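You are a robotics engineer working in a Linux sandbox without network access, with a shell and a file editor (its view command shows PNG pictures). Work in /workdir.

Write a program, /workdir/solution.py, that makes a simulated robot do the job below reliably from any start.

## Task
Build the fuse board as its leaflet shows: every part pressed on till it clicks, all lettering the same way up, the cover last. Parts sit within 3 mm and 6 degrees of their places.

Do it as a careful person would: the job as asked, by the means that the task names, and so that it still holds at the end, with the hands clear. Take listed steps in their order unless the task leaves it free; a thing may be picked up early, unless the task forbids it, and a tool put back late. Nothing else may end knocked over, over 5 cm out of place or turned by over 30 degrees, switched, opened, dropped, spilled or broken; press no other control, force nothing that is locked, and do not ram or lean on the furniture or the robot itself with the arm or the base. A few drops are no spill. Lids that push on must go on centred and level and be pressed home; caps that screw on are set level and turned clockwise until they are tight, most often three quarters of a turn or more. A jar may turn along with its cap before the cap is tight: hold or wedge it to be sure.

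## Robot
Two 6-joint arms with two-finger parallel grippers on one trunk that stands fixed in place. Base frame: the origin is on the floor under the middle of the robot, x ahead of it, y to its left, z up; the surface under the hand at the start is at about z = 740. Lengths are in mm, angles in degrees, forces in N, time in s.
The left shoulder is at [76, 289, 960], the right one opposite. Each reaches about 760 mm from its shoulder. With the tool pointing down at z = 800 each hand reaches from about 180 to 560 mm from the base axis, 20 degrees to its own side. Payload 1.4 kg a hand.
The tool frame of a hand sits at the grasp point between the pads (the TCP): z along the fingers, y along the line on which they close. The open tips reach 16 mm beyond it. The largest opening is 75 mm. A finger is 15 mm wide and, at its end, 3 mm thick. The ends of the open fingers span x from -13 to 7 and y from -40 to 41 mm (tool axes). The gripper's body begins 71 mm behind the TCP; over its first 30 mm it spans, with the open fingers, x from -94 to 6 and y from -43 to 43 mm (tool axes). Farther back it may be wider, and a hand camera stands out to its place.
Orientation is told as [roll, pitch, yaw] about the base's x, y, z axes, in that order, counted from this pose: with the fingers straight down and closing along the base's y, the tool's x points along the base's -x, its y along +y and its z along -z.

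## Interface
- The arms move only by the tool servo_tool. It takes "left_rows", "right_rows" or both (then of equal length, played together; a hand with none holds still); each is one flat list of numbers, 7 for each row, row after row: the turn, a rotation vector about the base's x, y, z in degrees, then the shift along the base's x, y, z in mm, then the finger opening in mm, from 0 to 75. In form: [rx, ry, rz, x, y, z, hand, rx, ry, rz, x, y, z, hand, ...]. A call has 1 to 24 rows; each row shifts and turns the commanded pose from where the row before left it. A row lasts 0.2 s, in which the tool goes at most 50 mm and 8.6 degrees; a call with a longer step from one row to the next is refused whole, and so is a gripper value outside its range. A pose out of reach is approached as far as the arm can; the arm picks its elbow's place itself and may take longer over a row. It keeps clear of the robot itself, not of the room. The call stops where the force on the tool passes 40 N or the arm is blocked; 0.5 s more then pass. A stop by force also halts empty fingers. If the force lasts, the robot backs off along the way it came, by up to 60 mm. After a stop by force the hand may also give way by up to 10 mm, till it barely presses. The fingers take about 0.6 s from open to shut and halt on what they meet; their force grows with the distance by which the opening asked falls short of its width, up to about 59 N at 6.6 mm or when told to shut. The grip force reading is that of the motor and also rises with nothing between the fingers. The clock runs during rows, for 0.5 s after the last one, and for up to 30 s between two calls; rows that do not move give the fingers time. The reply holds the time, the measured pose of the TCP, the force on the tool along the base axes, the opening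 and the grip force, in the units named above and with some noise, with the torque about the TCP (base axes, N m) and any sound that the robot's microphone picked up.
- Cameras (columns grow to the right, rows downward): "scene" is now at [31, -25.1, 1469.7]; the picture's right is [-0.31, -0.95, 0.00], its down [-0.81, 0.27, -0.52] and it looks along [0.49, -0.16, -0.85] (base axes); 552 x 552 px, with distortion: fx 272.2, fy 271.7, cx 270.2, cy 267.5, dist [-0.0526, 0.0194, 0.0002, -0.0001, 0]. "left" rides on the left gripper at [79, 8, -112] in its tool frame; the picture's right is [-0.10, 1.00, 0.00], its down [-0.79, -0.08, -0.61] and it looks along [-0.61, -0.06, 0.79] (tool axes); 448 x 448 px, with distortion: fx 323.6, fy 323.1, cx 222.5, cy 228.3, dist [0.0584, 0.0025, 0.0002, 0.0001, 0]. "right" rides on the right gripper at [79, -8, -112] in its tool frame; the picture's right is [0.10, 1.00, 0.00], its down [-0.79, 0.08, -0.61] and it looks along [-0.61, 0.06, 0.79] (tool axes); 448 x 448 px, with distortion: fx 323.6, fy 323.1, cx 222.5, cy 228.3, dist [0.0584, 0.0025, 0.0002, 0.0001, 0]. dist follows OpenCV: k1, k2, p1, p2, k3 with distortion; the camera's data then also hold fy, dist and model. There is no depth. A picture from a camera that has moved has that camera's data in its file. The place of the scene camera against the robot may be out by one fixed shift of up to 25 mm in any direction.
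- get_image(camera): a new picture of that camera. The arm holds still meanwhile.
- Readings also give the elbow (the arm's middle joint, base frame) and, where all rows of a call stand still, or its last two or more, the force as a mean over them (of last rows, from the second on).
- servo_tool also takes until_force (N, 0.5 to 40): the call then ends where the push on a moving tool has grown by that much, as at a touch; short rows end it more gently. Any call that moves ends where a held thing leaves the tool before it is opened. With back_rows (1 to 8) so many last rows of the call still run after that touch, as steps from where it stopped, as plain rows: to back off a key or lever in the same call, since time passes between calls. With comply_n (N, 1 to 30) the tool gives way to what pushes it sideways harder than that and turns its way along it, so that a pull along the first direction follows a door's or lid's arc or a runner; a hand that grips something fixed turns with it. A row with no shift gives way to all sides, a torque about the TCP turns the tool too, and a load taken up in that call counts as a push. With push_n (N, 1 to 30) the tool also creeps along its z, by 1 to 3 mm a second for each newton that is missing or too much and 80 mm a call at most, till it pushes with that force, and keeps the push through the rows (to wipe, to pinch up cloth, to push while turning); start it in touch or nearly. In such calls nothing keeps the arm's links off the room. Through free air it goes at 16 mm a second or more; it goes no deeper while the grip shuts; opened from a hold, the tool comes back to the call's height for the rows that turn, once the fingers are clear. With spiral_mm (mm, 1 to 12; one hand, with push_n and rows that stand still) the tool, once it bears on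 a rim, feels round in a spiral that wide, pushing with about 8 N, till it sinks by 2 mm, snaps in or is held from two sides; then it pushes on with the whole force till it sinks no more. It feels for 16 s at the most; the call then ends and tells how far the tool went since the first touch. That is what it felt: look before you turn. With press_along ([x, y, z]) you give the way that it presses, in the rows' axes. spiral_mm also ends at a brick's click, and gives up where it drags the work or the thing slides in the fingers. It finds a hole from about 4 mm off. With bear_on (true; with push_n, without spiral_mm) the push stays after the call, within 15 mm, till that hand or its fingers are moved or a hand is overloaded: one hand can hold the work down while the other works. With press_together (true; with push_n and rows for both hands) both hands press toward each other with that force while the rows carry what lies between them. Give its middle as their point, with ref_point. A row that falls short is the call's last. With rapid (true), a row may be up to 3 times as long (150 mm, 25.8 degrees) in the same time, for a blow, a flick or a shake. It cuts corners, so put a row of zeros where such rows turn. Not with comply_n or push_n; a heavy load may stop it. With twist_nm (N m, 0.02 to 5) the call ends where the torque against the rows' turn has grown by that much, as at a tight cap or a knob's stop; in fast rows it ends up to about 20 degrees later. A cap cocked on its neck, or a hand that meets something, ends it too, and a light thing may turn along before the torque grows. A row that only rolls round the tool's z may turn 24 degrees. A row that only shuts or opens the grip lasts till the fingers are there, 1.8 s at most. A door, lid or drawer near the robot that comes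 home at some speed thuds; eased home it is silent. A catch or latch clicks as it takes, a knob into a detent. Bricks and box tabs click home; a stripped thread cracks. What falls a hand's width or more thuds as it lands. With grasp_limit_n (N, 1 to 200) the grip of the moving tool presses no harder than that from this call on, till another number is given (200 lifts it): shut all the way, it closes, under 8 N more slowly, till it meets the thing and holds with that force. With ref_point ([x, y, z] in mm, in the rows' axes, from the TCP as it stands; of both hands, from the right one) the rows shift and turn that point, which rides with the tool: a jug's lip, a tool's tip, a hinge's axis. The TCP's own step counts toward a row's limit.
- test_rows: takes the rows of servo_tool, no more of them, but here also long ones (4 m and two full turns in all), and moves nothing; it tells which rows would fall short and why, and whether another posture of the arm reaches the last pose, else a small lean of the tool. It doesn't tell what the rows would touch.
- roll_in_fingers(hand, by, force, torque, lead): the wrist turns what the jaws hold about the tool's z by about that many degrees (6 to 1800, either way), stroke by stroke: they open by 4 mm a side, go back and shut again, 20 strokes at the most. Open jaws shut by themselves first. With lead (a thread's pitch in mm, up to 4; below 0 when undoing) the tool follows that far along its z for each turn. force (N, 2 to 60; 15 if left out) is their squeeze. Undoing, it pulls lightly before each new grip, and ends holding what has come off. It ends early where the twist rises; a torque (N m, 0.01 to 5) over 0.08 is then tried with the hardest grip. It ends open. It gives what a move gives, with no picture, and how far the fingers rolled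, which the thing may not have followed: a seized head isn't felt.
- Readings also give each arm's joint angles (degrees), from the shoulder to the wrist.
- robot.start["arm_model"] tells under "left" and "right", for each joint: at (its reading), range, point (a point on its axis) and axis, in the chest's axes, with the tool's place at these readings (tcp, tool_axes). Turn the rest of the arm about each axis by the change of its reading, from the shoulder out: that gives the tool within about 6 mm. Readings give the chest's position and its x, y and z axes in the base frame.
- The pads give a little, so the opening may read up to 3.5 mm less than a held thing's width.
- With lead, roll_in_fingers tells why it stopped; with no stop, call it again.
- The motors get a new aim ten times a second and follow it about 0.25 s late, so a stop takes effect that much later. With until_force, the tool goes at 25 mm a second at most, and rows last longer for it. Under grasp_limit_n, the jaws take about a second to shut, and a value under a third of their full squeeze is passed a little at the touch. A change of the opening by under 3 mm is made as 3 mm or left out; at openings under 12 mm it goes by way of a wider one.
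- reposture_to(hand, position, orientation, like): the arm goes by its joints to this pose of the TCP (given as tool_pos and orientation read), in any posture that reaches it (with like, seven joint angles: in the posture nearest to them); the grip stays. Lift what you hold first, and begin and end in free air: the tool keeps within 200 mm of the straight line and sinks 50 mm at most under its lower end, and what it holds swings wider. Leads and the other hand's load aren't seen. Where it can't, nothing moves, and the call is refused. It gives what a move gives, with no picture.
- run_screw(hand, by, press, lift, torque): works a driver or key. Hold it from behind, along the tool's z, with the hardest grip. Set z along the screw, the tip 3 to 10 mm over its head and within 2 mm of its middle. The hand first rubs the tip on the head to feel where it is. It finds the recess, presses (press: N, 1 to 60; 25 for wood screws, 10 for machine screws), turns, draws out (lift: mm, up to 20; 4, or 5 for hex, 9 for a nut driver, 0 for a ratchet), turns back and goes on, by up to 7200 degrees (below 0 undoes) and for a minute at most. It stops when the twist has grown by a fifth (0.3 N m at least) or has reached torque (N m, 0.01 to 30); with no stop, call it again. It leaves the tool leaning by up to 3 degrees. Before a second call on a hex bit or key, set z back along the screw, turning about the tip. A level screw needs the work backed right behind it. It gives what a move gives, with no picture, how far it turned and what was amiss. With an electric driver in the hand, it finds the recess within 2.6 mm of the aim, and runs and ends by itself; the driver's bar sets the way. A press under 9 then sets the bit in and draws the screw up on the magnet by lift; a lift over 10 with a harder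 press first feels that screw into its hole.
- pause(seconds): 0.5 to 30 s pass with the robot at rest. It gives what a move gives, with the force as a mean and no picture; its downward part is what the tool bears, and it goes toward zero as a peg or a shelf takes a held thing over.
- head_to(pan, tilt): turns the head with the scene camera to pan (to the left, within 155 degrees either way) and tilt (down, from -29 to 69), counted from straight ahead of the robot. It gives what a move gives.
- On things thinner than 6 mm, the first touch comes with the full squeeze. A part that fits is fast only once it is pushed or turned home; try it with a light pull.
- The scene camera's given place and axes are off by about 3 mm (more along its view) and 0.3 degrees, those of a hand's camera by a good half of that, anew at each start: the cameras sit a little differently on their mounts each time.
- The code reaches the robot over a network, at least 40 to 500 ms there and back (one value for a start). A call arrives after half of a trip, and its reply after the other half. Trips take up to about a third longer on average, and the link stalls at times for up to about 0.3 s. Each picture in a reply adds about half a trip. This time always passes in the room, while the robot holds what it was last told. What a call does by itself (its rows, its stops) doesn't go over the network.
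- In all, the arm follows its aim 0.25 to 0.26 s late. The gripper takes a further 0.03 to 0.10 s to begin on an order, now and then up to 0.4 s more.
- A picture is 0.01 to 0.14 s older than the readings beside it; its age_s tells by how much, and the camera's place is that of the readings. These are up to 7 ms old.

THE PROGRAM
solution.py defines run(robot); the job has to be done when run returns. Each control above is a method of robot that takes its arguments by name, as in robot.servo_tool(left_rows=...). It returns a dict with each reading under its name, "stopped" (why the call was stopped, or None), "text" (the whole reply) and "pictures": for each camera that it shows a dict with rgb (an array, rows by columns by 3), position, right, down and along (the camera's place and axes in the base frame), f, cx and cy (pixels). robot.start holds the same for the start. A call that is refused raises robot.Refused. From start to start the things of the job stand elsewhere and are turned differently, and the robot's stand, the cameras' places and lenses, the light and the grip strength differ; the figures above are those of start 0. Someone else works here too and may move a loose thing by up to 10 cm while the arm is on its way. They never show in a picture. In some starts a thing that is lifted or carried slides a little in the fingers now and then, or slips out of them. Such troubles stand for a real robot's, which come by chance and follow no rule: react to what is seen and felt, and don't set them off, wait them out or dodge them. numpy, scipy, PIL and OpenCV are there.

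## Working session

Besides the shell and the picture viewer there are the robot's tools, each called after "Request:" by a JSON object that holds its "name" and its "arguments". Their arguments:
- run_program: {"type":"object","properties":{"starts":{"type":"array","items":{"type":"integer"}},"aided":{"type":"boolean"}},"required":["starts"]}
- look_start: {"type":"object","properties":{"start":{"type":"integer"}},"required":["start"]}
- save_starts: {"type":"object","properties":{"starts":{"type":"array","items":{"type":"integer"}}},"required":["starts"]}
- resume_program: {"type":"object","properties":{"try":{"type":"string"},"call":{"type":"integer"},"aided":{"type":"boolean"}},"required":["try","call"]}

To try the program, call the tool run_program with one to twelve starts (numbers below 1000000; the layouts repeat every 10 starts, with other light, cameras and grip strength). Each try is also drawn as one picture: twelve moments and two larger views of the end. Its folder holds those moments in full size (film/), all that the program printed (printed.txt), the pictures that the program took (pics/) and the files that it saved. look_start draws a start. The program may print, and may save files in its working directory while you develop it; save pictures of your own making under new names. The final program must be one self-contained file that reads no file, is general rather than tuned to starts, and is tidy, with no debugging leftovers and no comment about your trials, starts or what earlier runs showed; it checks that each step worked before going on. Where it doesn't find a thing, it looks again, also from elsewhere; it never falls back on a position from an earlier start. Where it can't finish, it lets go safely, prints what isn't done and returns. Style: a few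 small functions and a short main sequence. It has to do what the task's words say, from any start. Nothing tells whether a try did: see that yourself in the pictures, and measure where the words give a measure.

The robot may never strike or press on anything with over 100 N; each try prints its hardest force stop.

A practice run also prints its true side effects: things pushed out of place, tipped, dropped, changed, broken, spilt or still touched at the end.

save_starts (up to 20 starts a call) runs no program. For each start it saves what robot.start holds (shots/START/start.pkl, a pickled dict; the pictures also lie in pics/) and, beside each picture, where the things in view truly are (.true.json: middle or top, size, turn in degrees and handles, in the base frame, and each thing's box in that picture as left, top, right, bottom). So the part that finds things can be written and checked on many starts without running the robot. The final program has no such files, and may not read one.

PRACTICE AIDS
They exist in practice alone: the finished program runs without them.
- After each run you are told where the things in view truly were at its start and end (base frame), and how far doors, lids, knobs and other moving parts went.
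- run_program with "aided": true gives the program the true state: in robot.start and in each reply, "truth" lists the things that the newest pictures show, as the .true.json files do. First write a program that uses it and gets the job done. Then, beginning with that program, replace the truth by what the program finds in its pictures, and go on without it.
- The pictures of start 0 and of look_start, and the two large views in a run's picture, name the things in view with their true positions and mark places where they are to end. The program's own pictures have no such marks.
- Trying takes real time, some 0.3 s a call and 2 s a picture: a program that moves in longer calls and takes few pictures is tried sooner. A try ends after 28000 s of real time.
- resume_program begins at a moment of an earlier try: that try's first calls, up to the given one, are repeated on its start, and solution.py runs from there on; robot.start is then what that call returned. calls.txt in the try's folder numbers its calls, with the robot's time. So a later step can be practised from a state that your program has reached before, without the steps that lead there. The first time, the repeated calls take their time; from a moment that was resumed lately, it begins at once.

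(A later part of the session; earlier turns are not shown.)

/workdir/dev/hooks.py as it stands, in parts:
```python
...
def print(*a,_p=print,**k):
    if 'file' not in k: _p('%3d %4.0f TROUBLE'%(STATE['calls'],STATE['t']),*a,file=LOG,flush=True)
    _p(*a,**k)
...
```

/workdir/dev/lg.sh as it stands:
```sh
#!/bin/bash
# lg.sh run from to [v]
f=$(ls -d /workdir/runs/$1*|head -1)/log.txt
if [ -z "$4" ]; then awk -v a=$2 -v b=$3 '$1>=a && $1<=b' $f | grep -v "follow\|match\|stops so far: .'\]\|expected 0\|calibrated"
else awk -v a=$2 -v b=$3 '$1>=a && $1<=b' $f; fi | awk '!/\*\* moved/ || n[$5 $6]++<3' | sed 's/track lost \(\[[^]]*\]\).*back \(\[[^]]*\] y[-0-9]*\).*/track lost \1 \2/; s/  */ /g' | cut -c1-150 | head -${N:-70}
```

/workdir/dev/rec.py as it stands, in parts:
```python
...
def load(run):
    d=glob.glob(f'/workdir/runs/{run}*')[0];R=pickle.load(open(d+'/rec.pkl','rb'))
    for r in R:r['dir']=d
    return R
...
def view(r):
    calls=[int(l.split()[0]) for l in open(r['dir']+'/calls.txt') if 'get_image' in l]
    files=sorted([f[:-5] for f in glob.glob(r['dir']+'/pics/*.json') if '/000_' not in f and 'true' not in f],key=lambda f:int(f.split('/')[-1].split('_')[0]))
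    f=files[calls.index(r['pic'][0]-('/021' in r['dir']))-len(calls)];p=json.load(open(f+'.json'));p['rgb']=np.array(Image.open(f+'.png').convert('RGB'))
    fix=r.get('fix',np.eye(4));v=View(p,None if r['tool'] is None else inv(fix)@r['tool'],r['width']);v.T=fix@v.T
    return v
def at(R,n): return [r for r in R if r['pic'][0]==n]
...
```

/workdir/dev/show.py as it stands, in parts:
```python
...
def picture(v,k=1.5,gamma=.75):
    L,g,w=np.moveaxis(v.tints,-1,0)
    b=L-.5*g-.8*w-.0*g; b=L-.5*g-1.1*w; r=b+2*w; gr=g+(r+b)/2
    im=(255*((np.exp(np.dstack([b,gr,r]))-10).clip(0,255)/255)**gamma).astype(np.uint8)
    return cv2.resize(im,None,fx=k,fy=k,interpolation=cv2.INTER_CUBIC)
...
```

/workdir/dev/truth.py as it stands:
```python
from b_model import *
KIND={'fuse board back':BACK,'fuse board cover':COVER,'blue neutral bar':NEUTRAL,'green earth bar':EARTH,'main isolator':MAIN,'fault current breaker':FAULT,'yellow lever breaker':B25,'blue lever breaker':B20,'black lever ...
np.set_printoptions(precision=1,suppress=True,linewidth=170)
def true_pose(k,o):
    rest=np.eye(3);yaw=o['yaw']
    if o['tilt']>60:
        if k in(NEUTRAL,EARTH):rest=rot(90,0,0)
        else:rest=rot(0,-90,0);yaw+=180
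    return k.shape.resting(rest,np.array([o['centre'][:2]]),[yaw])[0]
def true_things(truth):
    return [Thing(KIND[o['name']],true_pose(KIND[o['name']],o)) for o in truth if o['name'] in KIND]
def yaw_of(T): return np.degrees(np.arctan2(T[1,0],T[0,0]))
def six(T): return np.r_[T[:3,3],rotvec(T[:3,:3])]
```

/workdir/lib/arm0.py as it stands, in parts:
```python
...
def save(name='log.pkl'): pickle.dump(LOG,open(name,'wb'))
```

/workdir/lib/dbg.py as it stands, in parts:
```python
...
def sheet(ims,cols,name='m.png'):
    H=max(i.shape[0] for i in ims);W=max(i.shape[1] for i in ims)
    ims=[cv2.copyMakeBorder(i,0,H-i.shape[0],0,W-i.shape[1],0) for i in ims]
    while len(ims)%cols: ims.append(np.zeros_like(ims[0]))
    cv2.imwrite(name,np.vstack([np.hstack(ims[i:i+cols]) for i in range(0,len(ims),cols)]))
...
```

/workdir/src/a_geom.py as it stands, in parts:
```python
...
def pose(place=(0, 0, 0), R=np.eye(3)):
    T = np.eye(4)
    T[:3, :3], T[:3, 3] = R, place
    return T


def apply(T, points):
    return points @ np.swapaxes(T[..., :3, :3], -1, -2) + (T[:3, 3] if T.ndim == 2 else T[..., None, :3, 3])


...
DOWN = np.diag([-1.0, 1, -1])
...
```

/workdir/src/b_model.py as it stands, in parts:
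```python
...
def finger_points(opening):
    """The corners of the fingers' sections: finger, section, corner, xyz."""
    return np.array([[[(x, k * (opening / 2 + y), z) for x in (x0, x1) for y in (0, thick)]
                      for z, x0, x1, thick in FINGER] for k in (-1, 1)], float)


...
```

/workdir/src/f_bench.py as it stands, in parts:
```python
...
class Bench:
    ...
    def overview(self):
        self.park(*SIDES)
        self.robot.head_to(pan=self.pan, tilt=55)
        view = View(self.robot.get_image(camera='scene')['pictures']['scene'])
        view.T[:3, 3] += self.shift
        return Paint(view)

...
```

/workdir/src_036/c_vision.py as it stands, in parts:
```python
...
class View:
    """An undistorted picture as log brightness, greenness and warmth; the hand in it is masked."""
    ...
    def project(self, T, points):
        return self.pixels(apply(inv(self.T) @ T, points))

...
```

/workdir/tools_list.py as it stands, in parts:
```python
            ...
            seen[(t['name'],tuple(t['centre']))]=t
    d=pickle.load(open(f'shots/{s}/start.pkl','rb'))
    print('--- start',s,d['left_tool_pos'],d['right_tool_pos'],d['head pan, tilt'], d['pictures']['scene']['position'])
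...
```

```bash
cd /workdir; N=60 dev/lg.sh 038_start34 233 258 v | grep -v "moved\|match"; N=30 dev/lg.sh 038_start35 215 250 v | grep -v "moved\|match"
```

```text
234 504 follow 20 1 r green err [-2. 0.5 0.6] [ 0.22 -0.37 0.52 -0.11 0.1 -0.14] F [-0.2, -0.6, 1.8]
235 504 off [-3.9 0. 28.4] [359.0, -141.0] y-73 t t0) green(41.9,58.3,29 y1 t11)
236 506 follow 1 1 r green err [-0.5 -1.4 -1. ] [-0.13 0.06 0.16 -0.06 0.07 -0.06] F [7.2, 3.7, -2.1]
237 507 follow 2 1 r green err [-1.1 2. 1.6] [ 0.22 -0.14 -0.14 0.41 -0.22 0.09] F [0.3, -0.4, 2.9]
238 507 off [-4.1 0.9 13.8] [359.0, -141.0] y-73 t t0) green(41.2,59.6,15 y1 t12)
239 512 follow 16 0 r green err [-4.5 -3.1 13.3] [-0.35 -1.55 -0.05 2.63 -0.42 -0.2 ] F [-7.9, -5.5, 6.1]
240 512 off [ 1.6 -6.4 5.9] [360.0, -141.0] y-73 t 1 t0) green(45.8,54.0,9 y0 t1)
242 514 follow 2 0 r green err [-1.9 -0.7 -2.7] [ 0.02 0.14 0.5 -0.33 0.06 0.02] F [-0.2, -1.0, -3.6]
243 516 follow 5 1 r green err [-0.4 -0.1 -0.7] [-0.05 0.28 -0.29 0.33 -0.19 -0.19] F [7.1, 4.1, -3.0]
244 516 off [-5.3 1.1 10.5] [360.0, -141.0] y-73 t t0) green(40.0,58.9,12 y1 t14)
245 521 follow 16 0 r green err [-0.6 -1.1 12.2] [-0.15 -1.31 -0.46 1.96 -0.07 -0.03] F [-8.0, -3.6, 4.5]
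246 521 off [ 3. -0.3 5.2] [360.0, -141.0] y-73 t 1 t0) green(47.5,59.7,8 y0 t2)
248 524 follow 2 0 r green err [-1. -0.5 -2.1] [-0.03 0.27 0.09 -0.06 -0.03 -0.03] F [0.6, -0.4, -5.4]
249 525 follow 4 1 r green err [-0.2 -1.6 -1.1] [-0.13 0.33 -0.28 0.36 0.21 0.08] F [8.0, 2.8, -2.4]
250 525 off [-2.8 0.4 10.6] [360.0, -141.0] y-73 t t0) green(42.8,58.0,12 y0 t13)
251 530 follow 16 0 r green err [ 0.6 -0.5 13. ] [-0.28 -1.57 -0.28 1.6 -0.47 -0.1 ] F [-7.7, -4.3, 5.8]
252 530 off [0.4 4.8 5.8] [357.0, -142.0] y-73 t t0) green(46.8,64.1,9 y-1 t3)
254 532 follow 2 0 r green err [-1. -0.2 -1.7] [ 0. 0.25 0.02 0.02 -0.04 0. ] F [0.2, 0.5, -3.2]
255 534 follow 4 1 r green err [-1.6 -1.4 -0.9] [ 0.01 -0.1 0.43 -0.14 0.29 -0.07] F [6.2, 1.8, -1.9]
256 534 off [-3.6 -0.5 10.8] [357.0, -142.0] y-73 t 0) green(42.5,57.1,13 y-1 t14)
257 539 follow 16 0 r green err [-0.7 -2.1 11.7] [-0.19 -1.42 -0.15 1.72 0.19 0.1 ] F [-8.5, -5.1, 3.7]
258 539 off [ 4.1 -0.5 5.1] [357.0, -142.0] y-73 t t0) green(49.4,59.1,7 y-2 t3)
216 429 follow 21 1 r green err [-3.6 0.2 1.9] [ 0.13 -0.58 0.73 0.11 -0.44 -0.19] F [-1.3, -1.0, 1.8]
217 429 off [ 1.3 7.7 30. ] [447.0, -149.0] y114 t t0) green(46.3,64.7,31 y1 t15)
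218 431 follow 1 1 r green err [0.1 0.9 0.7] [ 0.22 -0.12 -0.01 -0.02 0.15 -0.27] F [-5.7, -2.2, 1.6]
219 432 follow 2 1 r green err [-2.8 0.6 0.1] [ 0.22 -0.2 0.47 -0. -0.1 0.32] F [-0.5, 0.1, 1.9]
220 432 off [ 0.8 5.9 14.4] [447.0, -149.0] y114 t t0) green(46.4,62.5,14 y0 t15)
221 436 follow 16 0 r green err [ 6.8 3.5 10.3] [ 0.17 -1.12 -1.13 0.96 0.48 0.12] F [5.6, 3.8, 2.6]
222 436 off [ 0.3 -0.6 3.4] [448.0, -148.0] y114 t t0) green(45.2,59.8,6 y-1 t2)
223 438 follow 1 0 r green err [ 4.3 2.7 15.4] [ 0.02 -1.88 -1.04 2.09 0. 0.15] F [1.7, 1.9, 12.8]
224 439 follow 1 0 r green err [ 6.1 3.5 20.4] [-0.1 -2.54 -1.32 2.69 -0.3 -0.11] F [0.8, 2.5, 14.2]
225 440 follow 1 0 r green err [ 6.7 6.4 25.5] [ 0.24 -3.21 -1.63 3.35 -0.29 0.01] F [4.2, 0.8, 17.8]
226 441 follow 1 0 r green err [ 9.2 5.3 30.5] [-0.16 -3.94 -1.78 3.91 -0.39 -0.02] F [3.0, 1.1, 19.1]
227 443 follow 1 0 r green err [10.4 8.5 35.9] [ 0.2 -4.48 -2.39 4.85 -0.39 0.01] F [2.0, -0.2, 22.0]
228 444 follow 1 0 r green err [11.5 6.6 39.6] [-0.3 -5.23 -2.15 5.21 -0.71 -0.01] F [3.1, 1.1, 24.4]
229 445 follow 1 0 r green err [14.1 10.3 45.4] [-0.01 -6.05 -2.48 5.65 -0.77 -0.05] F [0.1, -1.9, 28.0]
230 447 follow 1 0 r green err [15.4 11.2 48.4] [-0. -6.27 -2.99 6.46 -0.8 -0.07] F [-1.1, -1.8, 29.3]
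231 448 follow 1 0 r green err [15.3 11. 51.7] [-0.03 -6.77 -3.05 7.2 -0.85 -0.12] F [2.6, -0.6, 32.8]
232 450 follow 1 0 r green err [17.4 12.1 56. ] [-0.04 -7.32 -3.4 7.89 -0.86 -0.16] F [2.4, -0.3, 34.4]
233 451 follow 1 0 r green err [19.5 13.6 60.8] [-0.03 -8.35 -3.1 7.9 -0.92 -0.17] F [0.8, -1.8, 37.9]
235 454 follow 2 0 r green err [-0.6 -0.7 -1.7] [-0.05 0.14 0.23 -0.27 -0.01 -0.05] F [1.4, 0.8, -4.2]
236 456 follow 4 1 r green err [ 0.8 -0.7 1.2] [-0.2 -0.27 0.13 -0.08 -0.1 -0.05] F [-8.1, -5.9, 1.5]
237 456 off [-5.2 -1.3 14.5] [448.0, -148.0] y114 t 0) green(40.0,55.5,15 y-1 t14)
```

```bash
cd /workdir; N=70 dev/lg.sh 038_start35 200 410 | grep -v "moved\|match"; N=40 dev/lg.sh 038_start35 312 328 v | grep -v "moved"
```

```text
205 408 track lost [] [447.0, -149.0] y114
205 408 PICK green earth bar [ 500.9 -477.6] right x 0.0 lean 0
208 414 identify green earth bar 0.52 [ 504.1 -484.5 754.5] off [0. 0.] yaw 170 up 1.00 ['green earth [502.0, -480.0] y-10 t0 z740.0'] pic 208
214 423 held w 55.1 [-1.1 1.1 -2.9 -0.5 -0.9 -0.1]
214 423 INSERT green earth bar q [29.1 41.9 99.2 38.6 91. 4.1]
217 429 off [ 1.3 7.7 30. ] [447.0, -149.0] y114 t t0) green(46.3,64.7,31 y1 t15)
220 432 off [ 0.8 5.9 14.4] [447.0, -149.0] y114 t t0) green(46.4,62.5,14 y0 t15)
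222 436 off [ 0.3 -0.6 3.4] [448.0, -148.0] y114 t t0) green(45.2,59.8,6 y-1 t2)
237 456 off [-5.2 -1.3 14.5] [448.0, -148.0] y114 t 0) green(40.0,55.5,15 y-1 t14)
239 460 off [-1.3 -0.4 4.4] [449.0, -148.0] y113 t 1 t0) green(44.2,60.6,7 y0 t3)
254 480 off [-1.6 -1.8 14.6] [449.0, -148.0] y113 t t0) green(43.5,56.5,15 y0 t13)
256 484 off [ 0.3 -0.1 3.2] [450.0, -147.0] y113 t t0) green(45.1,60.2,6 y-1 t1)
271 504 off [-4.9 -1.4 14. ] [450.0, -147.0] y113 t 0) green(40.0,55.8,14 y-1 t12)
273 508 off [ 0.3 -0.1 3.5] [453.0, -146.0] y112 t 0 t0) green(45.9,60.2,6 y0 t1)
286 526 -> None
286 526 TROUBLE the green earth bar does not click
286 526 PUT [ 500.9 -477.6 740. ] yaw -8
292 538 let_go [ 501.3 -474.9 766.2] [0.5, 1.0, 6.3]
298 548 track lost [] [452.0, -146.0] y112
298 548 PICK green earth bar [ 504.7 -470. ] right x 0.0 lean 0
301 554 identify green earth bar 0.48 [ 504.3 -472.1 754.5] off [-0. -0.] yaw 171 up 1.00 ['green earth [502.0, -467.0] y-8 t0 z740.0'] pic 301
307 563 held w 55.1 [ 2.3 1.2 -2.1 -0.4 -0.9 -0.8]
307 563 INSERT green earth bar q [28.4 43.6 95.8 40.2 91. 4.1]
310 572 off [-6.3 8. 28.9] [452.0, -146.0] y112 t t0) green(39.2,65.0,29 y2 t15)
313 574 off [-1.6 -1.5 13. ] [452.0, -146.0] y112 t t0) green(43.6,54.6,13 y0 t14)
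315 579 off [ 0.8 -0.1 1.9] [453.0, -145.0] y111 t 1 t0) green(45.8,60.6,4 y0 t2)
330 598 off [-3.9 -1.2 12.6] [453.0, -145.0] y111 t t0) green(40.8,56.1,13 y0 t13)
332 603 off [ 0.6 -0.2 1.8] [453.0, -144.0] y111 t t0) green(45.4,59.7,4 y-1 t2)
347 623 off [-3.9 -0.8 14.1] [453.0, -144.0] y111 t t0) green(40.5,55.2,14 y0 t13)
349 627 off [-2.9 -0.1 4.9] [456.0, -143.0] y110 t 0 t0) green(41.2,60.6,7 y0 t2)
353 631 off [-2.4 -2.5 13.2] [456.0, -143.0] y110 t t0) green(42.3,54.8,13 y0 t14)
355 636 off [ 0.2 -0.4 1.3] [456.0, -143.0] y110 t t0) green(45.0,59.2,4 y-1 t2)
368 653 -> None
368 653 TROUBLE the green earth bar does not click
368 653 PUT [ 504.7 -470. 740. ] yaw -8
374 666 let_go [ 508.8 -474.2 768.3] [-6.1, 4.0, 4.7]
380 676 track lost [] [456.0, -143.0] y110
380 676 PICK green earth bar [ 508.5 -464. ] right x 22.5 lean 23
383 681 identify green earth bar 0.55 [ 510.4 -472. 755.1] off [-0. 0.] yaw -8 up 1.00 ['green earth [508.0, -463.0] y-8 t0 z740.0'] pic 383
391 691 held w 55.1 [ 0.7 0.9 -0.8 -0.1 -1.3 -0.6]
391 691 INSERT green earth bar q [ 29.1 27.4 125. 5. 92.4 4.5]
394 699 off [-12.8 16.8 27.6] [456.0, -143.0] y110 t t0) green(33.0,73.1,27 y4 t18)
397 702 off [-1.5 2.2 14. ] [456.0, -143.0] y110 t 0) green(44.6,58.3,15 y-1 t17)
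399 706 off [1.5 7.2 1.4] [456.0, -142.0] y109 t 0 t0) green(45.2,60.6,4 y0 t0)
402 711 !! servo_tool ['heard: snap'] None
402 711 let_go [ 381.1 -118.8 771.4] [0.5, 0.7, 13.9]
405 715 -> True
408 721 track lost [] [455.0, -142.0] y109
408 721 PICK main isolator [ 675.9 -450.6] right y 52.5 lean 38
312 574 follow 2 1 r green err [4.1 2.5 0.2] [ 0.04 0.15 -0.71 -0.29 0.05 0.16] F [-5.3, -4.3, 1.3]
313 574 match board45 0.60 [ 0.3 0.5 0.3 -0.2 -0. -0.2] pic 313
313 574 match green earth bar 0.56 [ 0.3 0. 0.1 -0.6 0.9 -0.4] pic 313
313 574 off [-1.6 -1.5 13. ] [452.0, -146.0] y112 t t0) green(43.6,54.6,13 y0 t14)
314 579 follow 16 0 r green err [6.7 2.5 8.5] [ 0.05 -0.93 -0.9 0.55 0.45 -0.09] F [5.8, 4.3, 2.7]
315 579 match board45 0.68 [ 4.6 -0.6 0.5 0.3 -0.6 -0.4] pic 315
315 579 match green earth bar 0.55 [ 0.6 -0.4 -0.1 0.5 -0.1 0.5] pic 315
315 579 off [ 0.8 -0.1 1.9] [453.0, -145.0] y111 t 1 t0) green(45.8,60.6,4 y0 t2)
316 580 follow 1 0 r green err [ 4.2 2.8 15.8] [-0.02 -1.9 -1.02 2.06 -0.15 0.02] F [-2.6, -2.0, 12.6]
317 582 follow 1 0 r green err [ 6.1 3.7 21.2] [-0.05 -2.58 -1.34 2.71 -0.19 0.07] F [-0.9, -0.6, 14.6]
318 583 follow 1 0 r green err [ 8. 4.9 26.6] [-0.05 -3.26 -1.7 3.39 -0.23 0.04] F [-2.3, 0.4, 17.6]
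319 584 follow 1 0 r green err [ 9.8 6.6 32. ] [-0.03 -3.86 -2.18 4.21 -0.39 0.04] F [-0.1, 1.0, 20.7]
320 585 follow 1 0 r green err [11.6 8.4 37.2] [ 0.07 -4.5 -2.54 4.86 -0.43 0.02] F [0.5, -1.2, 22.4]
321 586 follow 1 0 r green err [13.9 9.2 42.3] [-0.02 -5.19 -2.83 5.47 -0.47 0.01] F [-1.0, -0.7, 26.7]
322 588 follow 1 0 r green err [15.4 10.4 47.3] [-0. -5.8 -3.18 6.29 -0.54 0.01] F [0.7, -0.5, 27.1]
323 590 follow 1 0 r green err [16.6 10.5 51.5] [-0.3 -6.51 -3.14 6.71 -1.11 -0.31] F [2.9, 0.4, 31.5]
324 591 follow 1 0 r green err [17. 13.4 55. ] [-0.01 -6.93 -3.44 7.37 -1.3 -0.35] F [2.2, -0.9, 31.5]
325 593 follow 1 0 r green err [18.5 14.4 58.2] [-0.02 -7.39 -3.64 7.87 -1.37 -0.38] F [-0.6, -1.7, 35.4]
326 594 follow 1 0 r green err [21. 16.1 63.3] [-0.03 -8.07 -3.99 8.53 -1.51 -0.41] F [1.9, -1.8, 37.8]
328 597 follow 2 0 r green err [-0.3 0. -3.7] [ 0. 0.66 -0.16 -0.21 -0.04 0. ] F [0.7, -0.8, -5.3]
```

```bash
cd /workdir; grep -n "spiral" runs/023_start20/solution.py runs/011_start4/solution.py | cut -c1-220; cat runs/023_start20/printed.txt | head -20 | cut -c1-200; cat dev/rec.py
```

```text
runs/011_start4/solution.py:7:    r=R.send([R.cmd]*3,push_n=25,spiral_mm=3,tag='push');print(extra(r),R.T[:3,3],R.F,R.cmd-R.q);print(trel(R,'black'))
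back1 n1 mean [ 1.    0.11 -0.74  0.1   0.01 -0.15] std [1.16 0.78 0.8  0.09 0.13 0.13] jstd [0.11 0.27 0.37 0.13 0.08 0.12]
back1 n3 mean [ 1.7   0.17  0.85  0.19 -0.29 -0.29] std [0.69 0.32 0.86 0.09 0.07 0.06] jstd [0.06 0.15 0.25 0.15 0.08 0.09]
back2 n1 mean [ 0.37  0.48 -2.32  0.08  0.41 -0.13] std [0.45 0.97 0.71 0.09 0.09 0.12] jstd [0.11 0.18 0.26 0.19 0.1  0.19]
back2 n4 mean [ 1.79 -0.56  0.35  0.2  -0.25 -0.23] std [0.38 0.21 0.38 0.08 0.06 0.08] jstd [0.03 0.12 0.18 0.14 0.08 0.1 ]
dith 22 2.2 1 mean [ 0.9  -0.01 -3.09 -0.17  0.23 -0.19] std [0.77 0.72 1.59 0.16 0.3  0.13] jstd [0.05 0.21 0.19 0.15 0.12 0.14]
dith 22 3.2 1 mean [ 1.62 -0.03  0.21  0.18 -0.15 -0.06] std [0.74 0.48 1.27 0.09 0.22 0.1 ] jstd [0.07 0.16 0.28 0.2  0.05 0.12]
dith 11 1.8 2 mean [ 2.36 -0.03 -0.62  0.18 -0.15 -0.12] std [1.25 0.53 1.19 0.05 0.17 0.2 ] jstd [0.06 0.27 0.33 0.23 0.05 0.22]
from show import *
from d_find import *
from PIL import Image
def load(run):
    d=glob.glob(f'/workdir/runs/{run}*')[0];R=pickle.load(open(d+'/rec.pkl','rb'))
    for r in R:r['dir']=d
    return R
def board_shape(n):
    boxes=BACK.shape.boxes
    for kind,seat in STEPS:
        if len(boxes)>=n:break
        boxes=boxes+shifted(kind.shape.boxes,seat)
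    return Shape(boxes,3)
_S={}
def shape_of(name):
    if name not in _S: _S[name]=board_shape(int(name[5:])) if name.startswith('board') else [k for k in (BACK,COVER,LEAFLET,*SMALL) if k.name==name][0].shape
    return _S[name]
def view(r):
    calls=[int(l.split()[0]) for l in open(r['dir']+'/calls.txt') if 'get_image' in l]
    files=sorted([f[:-5] for f in glob.glob(r['dir']+'/pics/*.json') if '/000_' not in f and 'true' not in f],key=lambda f:int(f.split('/')[-1].split('_')[0]))
    f=files[calls.index(r['pic'][0]-('/021' in r['dir']))-len(calls)];p=json.load(open(f+'.json'));p['rgb']=np.array(Image.open(f+'.png').convert('RGB'))
    fix=r.get('fix',np.eye(4));v=View(p,None if r['tool'] is None else inv(fix)@r['tool'],r['width']);v.T=fix@v.T
    return v
def at(R,n): return [r for r in R if r['pic'][0]==n]
def shown(r,k=3,crop=480,T=None,plain=False):
    v=view(r);items=[(shape_of(r['shape']),r['T'] if T is None else T)]+[(shape_of(s),U,(0,255,255)) for s,U in r['others']]
    if plain:
        c=v.project(items[0][1],items[0][0].mid);return draw(v,[],k,crop,at=c,text='%d'%r['pic'][0])
    return draw(v,items,k,crop,'%d %s %.2f'%(r['pic'][0],r['shape'],r['score']),mask=True,at=v.project(items[0][1],items[0][0].mid))
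def raw(run,call):
    d=glob.glob(f'/workdir/runs/{run}*')[0];return view(dict(dir=d,pic=(call,),tool=None,width=75))
if __name__=='__main__':
    R=load(sys.argv[1]);k=float(sys.argv[2]);ims=[]
    for a in sys.argv[3:]:
        r=at(R,abs(int(a)))[-1];ims.append(shown(r,k,plain=a[0]=='-'))
    sheet(ims,3)
```

```bash
cd /workdir/dev; python3 - <<'E'
from rec import *
R=load('038_start35')
for n in (214,217,222,239,256,307,315,332,355,391,399):
    for r in at(R,n):
        if 'bar' in r['shape']:
            H=inv(r['tool'])@r['T'];tips=apply(inv(H),finger_points(55)[:,0].reshape(-1,3))
            print(n,'tool z %.1f'%r['tool'][2,3],'bar z %.1f'%r['T'][2,3],'tips z in bar',tips[:,2].min().round(1),tips[:,2].max().round(1),'y',tips[:,1].min().round(1),tips[:,1].max().round(1),'%.2f'%r['score'])
E
python3 rec.py 038_start35 4 222 315 399 -222 -315 -399
```

```text
214 tool z 797.2 bar z 770.7 tips z in bar 9.3 10.1 y -4.6 7.4 0.58
217 tool z 799.5 bar z 773.7 tips z in bar 8.7 9.9 y -5.5 7.3 0.50
222 tool z 773.3 bar z 747.6 tips z in bar 7.7 9.7 y -6.8 6.0 0.66
239 tool z 774.6 bar z 748.7 tips z in bar 7.8 9.9 y -7.2 5.6 0.60
256 tool z 773.1 bar z 747.8 tips z in bar 7.8 8.8 y -7.1 5.4 0.56
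307 tool z 801.9 bar z 774.5 tips z in bar 10.0 10.6 y -8.4 4.5 0.61
315 tool z 773.1 bar z 746.2 tips z in bar 9.2 10.5 y -10.5 3.0 0.55
332 tool z 773.3 bar z 746.2 tips z in bar 9.6 10.6 y -9.9 3.5 0.56
355 tool z 772.9 bar z 745.4 tips z in bar 10.1 10.8 y -9.7 3.8 0.56
391 tool z 805.1 bar z 777.4 tips z in bar 10.0 14.5 y -8.8 3.0 0.50
399 tool z 775.5 bar z 745.4 tips z in bar 12.3 17.9 y -9.5 1.8 0.29
399 tool z 775.5 bar z 748.1 tips z in bar 10.3 17.4 y -15.0 -4.5 0.30
```

View /workdir/m.png

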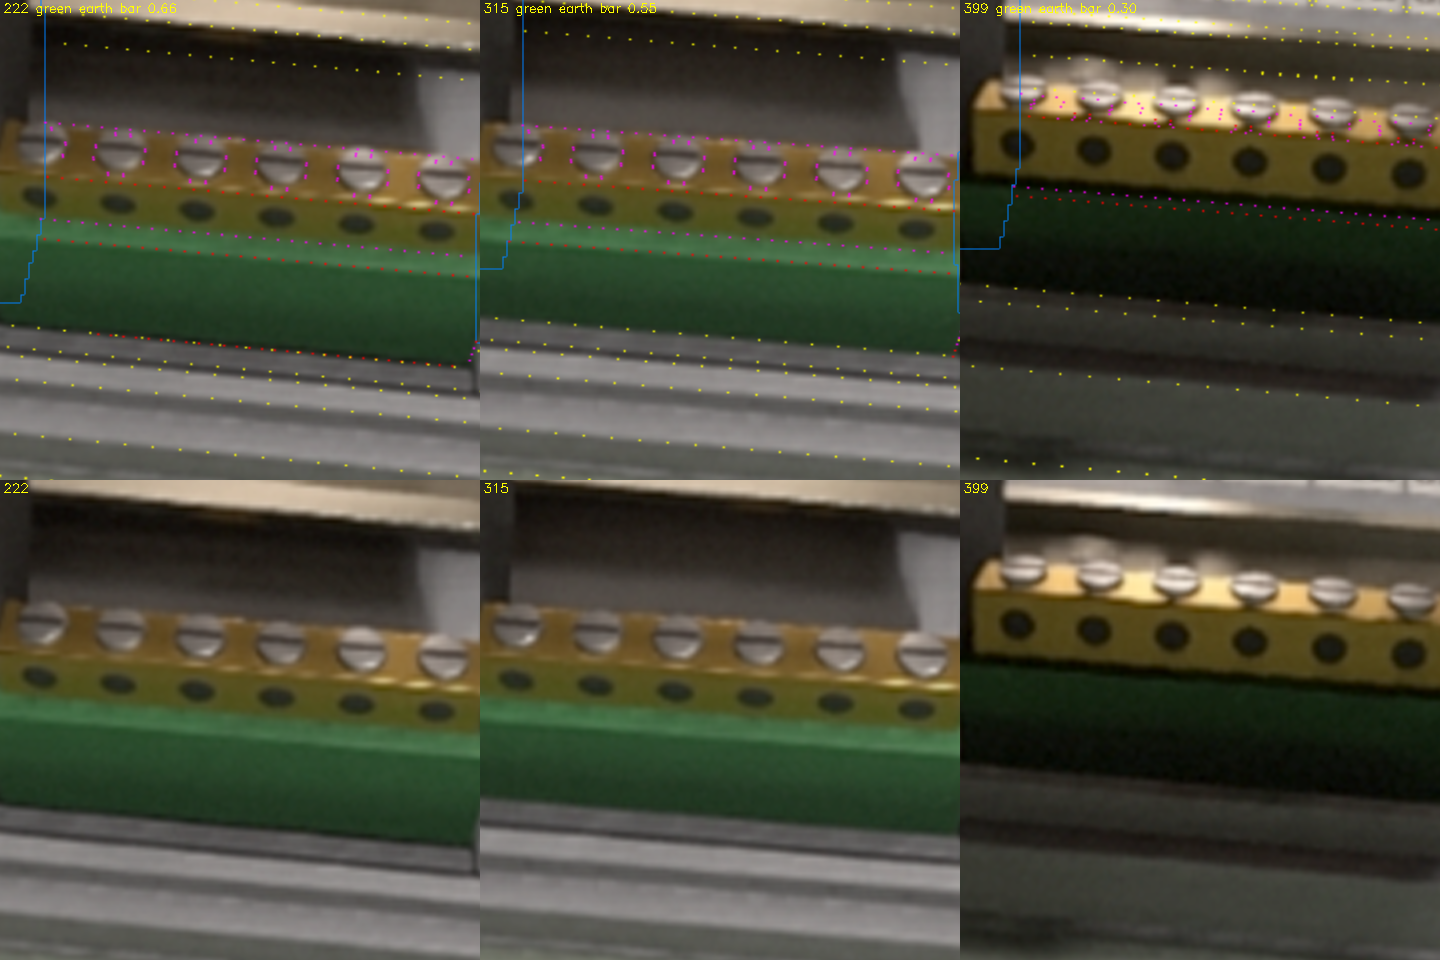

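```bash
cd /workdir/dev; cat show.py | head -40; python3 - <<'E'
from rec import *
import pickle
ims=[]
for run,call in (('038_start35',208),('038_start35',222),('038_start34',226),('038_start34',238)):
    R=load(run);r=at(R,call)[-1];v=view(r)
    calls=[int(l.split()[0]) for l in open(r['dir']+'/calls.txt') if 'get_image' in l]
    files=sorted([f[:-5] for f in glob.glob(r['dir']+'/pics/*.json') if '/000_' not in f and 'true' not in f],key=lambda f:int(f.split('/')[-1].split('_')[0]))
    im=np.uint8(np.clip((np.exp(v.tints[...,0])-10)/255,0,1)**.55*255);im=cv2.resize(cv2.cvtColor(im,cv2.COLOR_GRAY2RGB),None,fx=2,fy=2,interpolation=cv2.INTER_CUBIC)
    for p in v.project(r['tool'],finger_points(r['width']).reshape(-1,3)): cv2.circle(im,tuple(np.int32((p+.5)*2)),1,(255,0,0),-1)
    ims.append(im[330:830,50:850]);print(r['width'])
Image.fromarray(np.vstack([np.hstack(ims[:2]),np.hstack(ims[2:])])).save('/workdir/m.png')
E
```

```text
import sys;sys.path[:0]=['/workdir/src','/workdir/dev']
import glob,pickle,time,json
from c_vision import *
from truth import *
def picture(v,k=1.5,gamma=.75):
    L,g,w=np.moveaxis(v.tints,-1,0)
    b=L-.5*g-.8*w-.0*g; b=L-.5*g-1.1*w; r=b+2*w; gr=g+(r+b)/2
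    im=(255*((np.exp(np.dstack([b,gr,r]))-10).clip(0,255)/255)**gamma).astype(np.uint8)
    return cv2.resize(im,None,fx=k,fy=k,interpolation=cv2.INTER_CUBIC)
def draw(v,items,k=1.5,crop=None,text='',flip=True,mask=False,at=None):
    im=picture(v,k);pts=[]
    if mask:
        cs,_=cv2.findContours(cv2.resize(np.uint8(v.free),None,fx=k,fy=k,interpolation=cv2.INTER_NEAREST),cv2.RETR_LIST,cv2.CHAIN_APPROX_NONE);cv2.drawContours(im,cs,-1,(255,128,0),1)
    for n,it in enumerate(items):
        sh,T=it[:2];E=Edges(v,sh,T,[o[:2] for j,o in enumerate(items) if j!=n] if len(items)<3 else [],most=1500)
        uv=(v.project(T,E.points)+.5)*k-.5;pts.append(uv)
        for p,su in zip(uv,E.sure):cv2.circle(im,tuple(np.int32(p*16)),8,it[2] if len(it)>2 else (0,0,255) if su else (255,0,255),-1,cv2.LINE_AA,4)
    if crop:
        p=np.vstack(pts) if pts else [];c=(p.min(0)+p.max(0))/2 if len(p) else v.size*k/2
        if at is not None:c=np.array(at)*k
        im=cv2.getRectSubPix(im,(crop,crop) if np.isscalar(crop) else crop,(float(int(c[0])),float(int(c[1]))))
    if flip and v.size[0]==448: im=im[::-1,::-1].copy()
    cv2.putText(im,text,(3,12),0,.42,(0,255,255),1)
    return im
def sheet(ims,cols,name='/workdir/m.png'):
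    H=max(i.shape[0] for i in ims);W=max(i.shape[1] for i in ims)
    ims=[cv2.copyMakeBorder(i,0,H-i.shape[0],0,W-i.shape[1],0) for i in ims]
    while len(ims)%cols: ims.append(np.zeros_like(ims[0]))
    cv2.imwrite(name,np.vstack([np.hstack(ims[i:i+cols]) for i in range(0,len(ims),cols)]))
def gathered(s):
    return pickle.load(open(glob.glob(f'/workdir/runs/01[56]_start{s}/log.pkl')[0],'rb'))
def view_of(e): return View(e['pic'],e.get('tool'),e.get('width',75))
def old_views(run):
    L=pickle.load(open(f'/workdir/runs/{run}/log.pkl','rb'));out=[]
    for e in L:
        if 'pic' in e and e['cam']!='scene':
            s=e['cam'];T=pose(e['r'][s+'_tool_pos'],Rotation.from_euler('xyz',e['r'][s+'_orientation'],degrees=True).as_matrix()@DOWN)
            v=View(e['pic'],T,e['r'][s+'_width']);v.e=e;v.tool=T;out.append(v)
    return out
71.0
55.1
71.1
55.1
```

View /workdir/m.png

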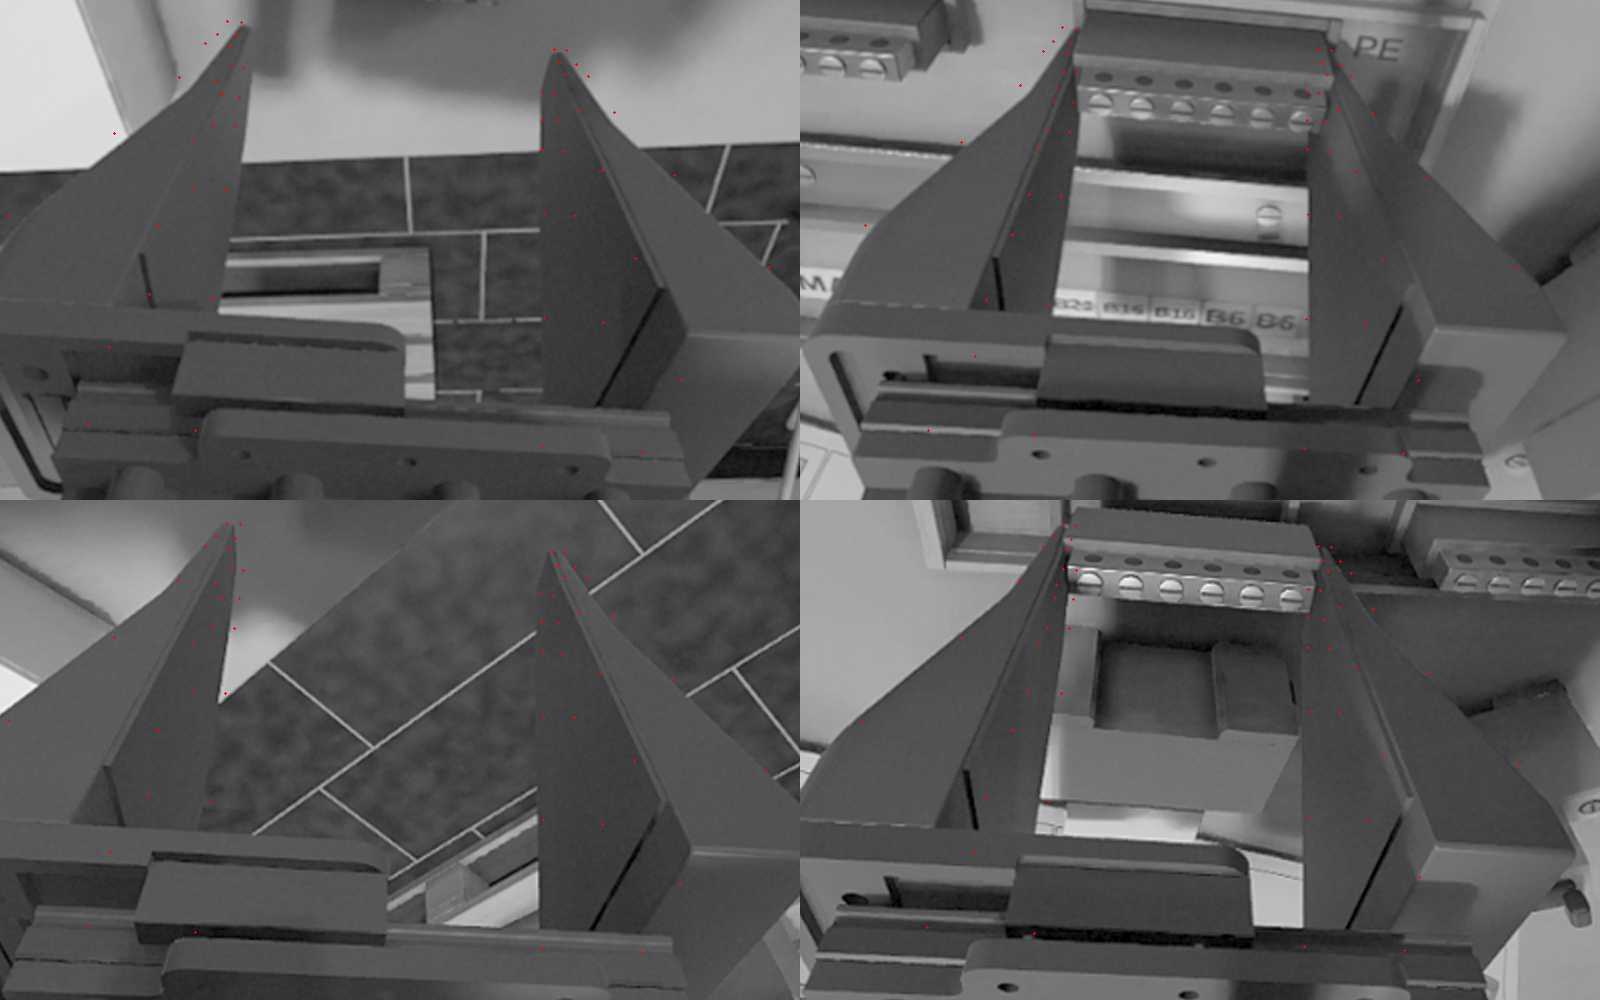

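```bash
cd /workdir/dev; cat > tips.py <<'E'
from rec import *
def start_views():
    for d in sorted(glob.glob('/workdir/shots/*'),key=lambda d:int(d.split('/')[-1])):
        S=pickle.load(open(d+'/start.pkl','rb'))
        for s in ('left','right'):
            T=pose(S[s+'_tool_pos'],Rotation.from_euler('xyz',S[s+'_orientation'],degrees=True).as_matrix()@DOWN)
            v=View(S['pictures'][s]);v.tool=T;v.width=S[s+'_width'];v.name=d.split('/')[-1]+s[0];yield v
if __name__=='__main__':
    ims=[]
    for v in list(start_views())[:12]:
        im=picture(v,5)
        for p in v.project(v.tool,finger_points(v.width).reshape(-1,3)): cv2.circle(im,tuple(np.int32((p+.5)*5)),2,(0,0,255),-1)
        c=v.project(v.tool,np.array([[0,-v.width/2,5],[0,v.width/2,5]]))
        t=np.hstack([cv2.getRectSubPix(im,(250,330),tuple(map(float,k*5))) for k in c]);cv2.putText(t,v.name,(3,12),0,.5,(0,255,255),1);ims.append(t)
    sheet(ims,3)
E
python3 tips.py
```

```text
(no output)
```

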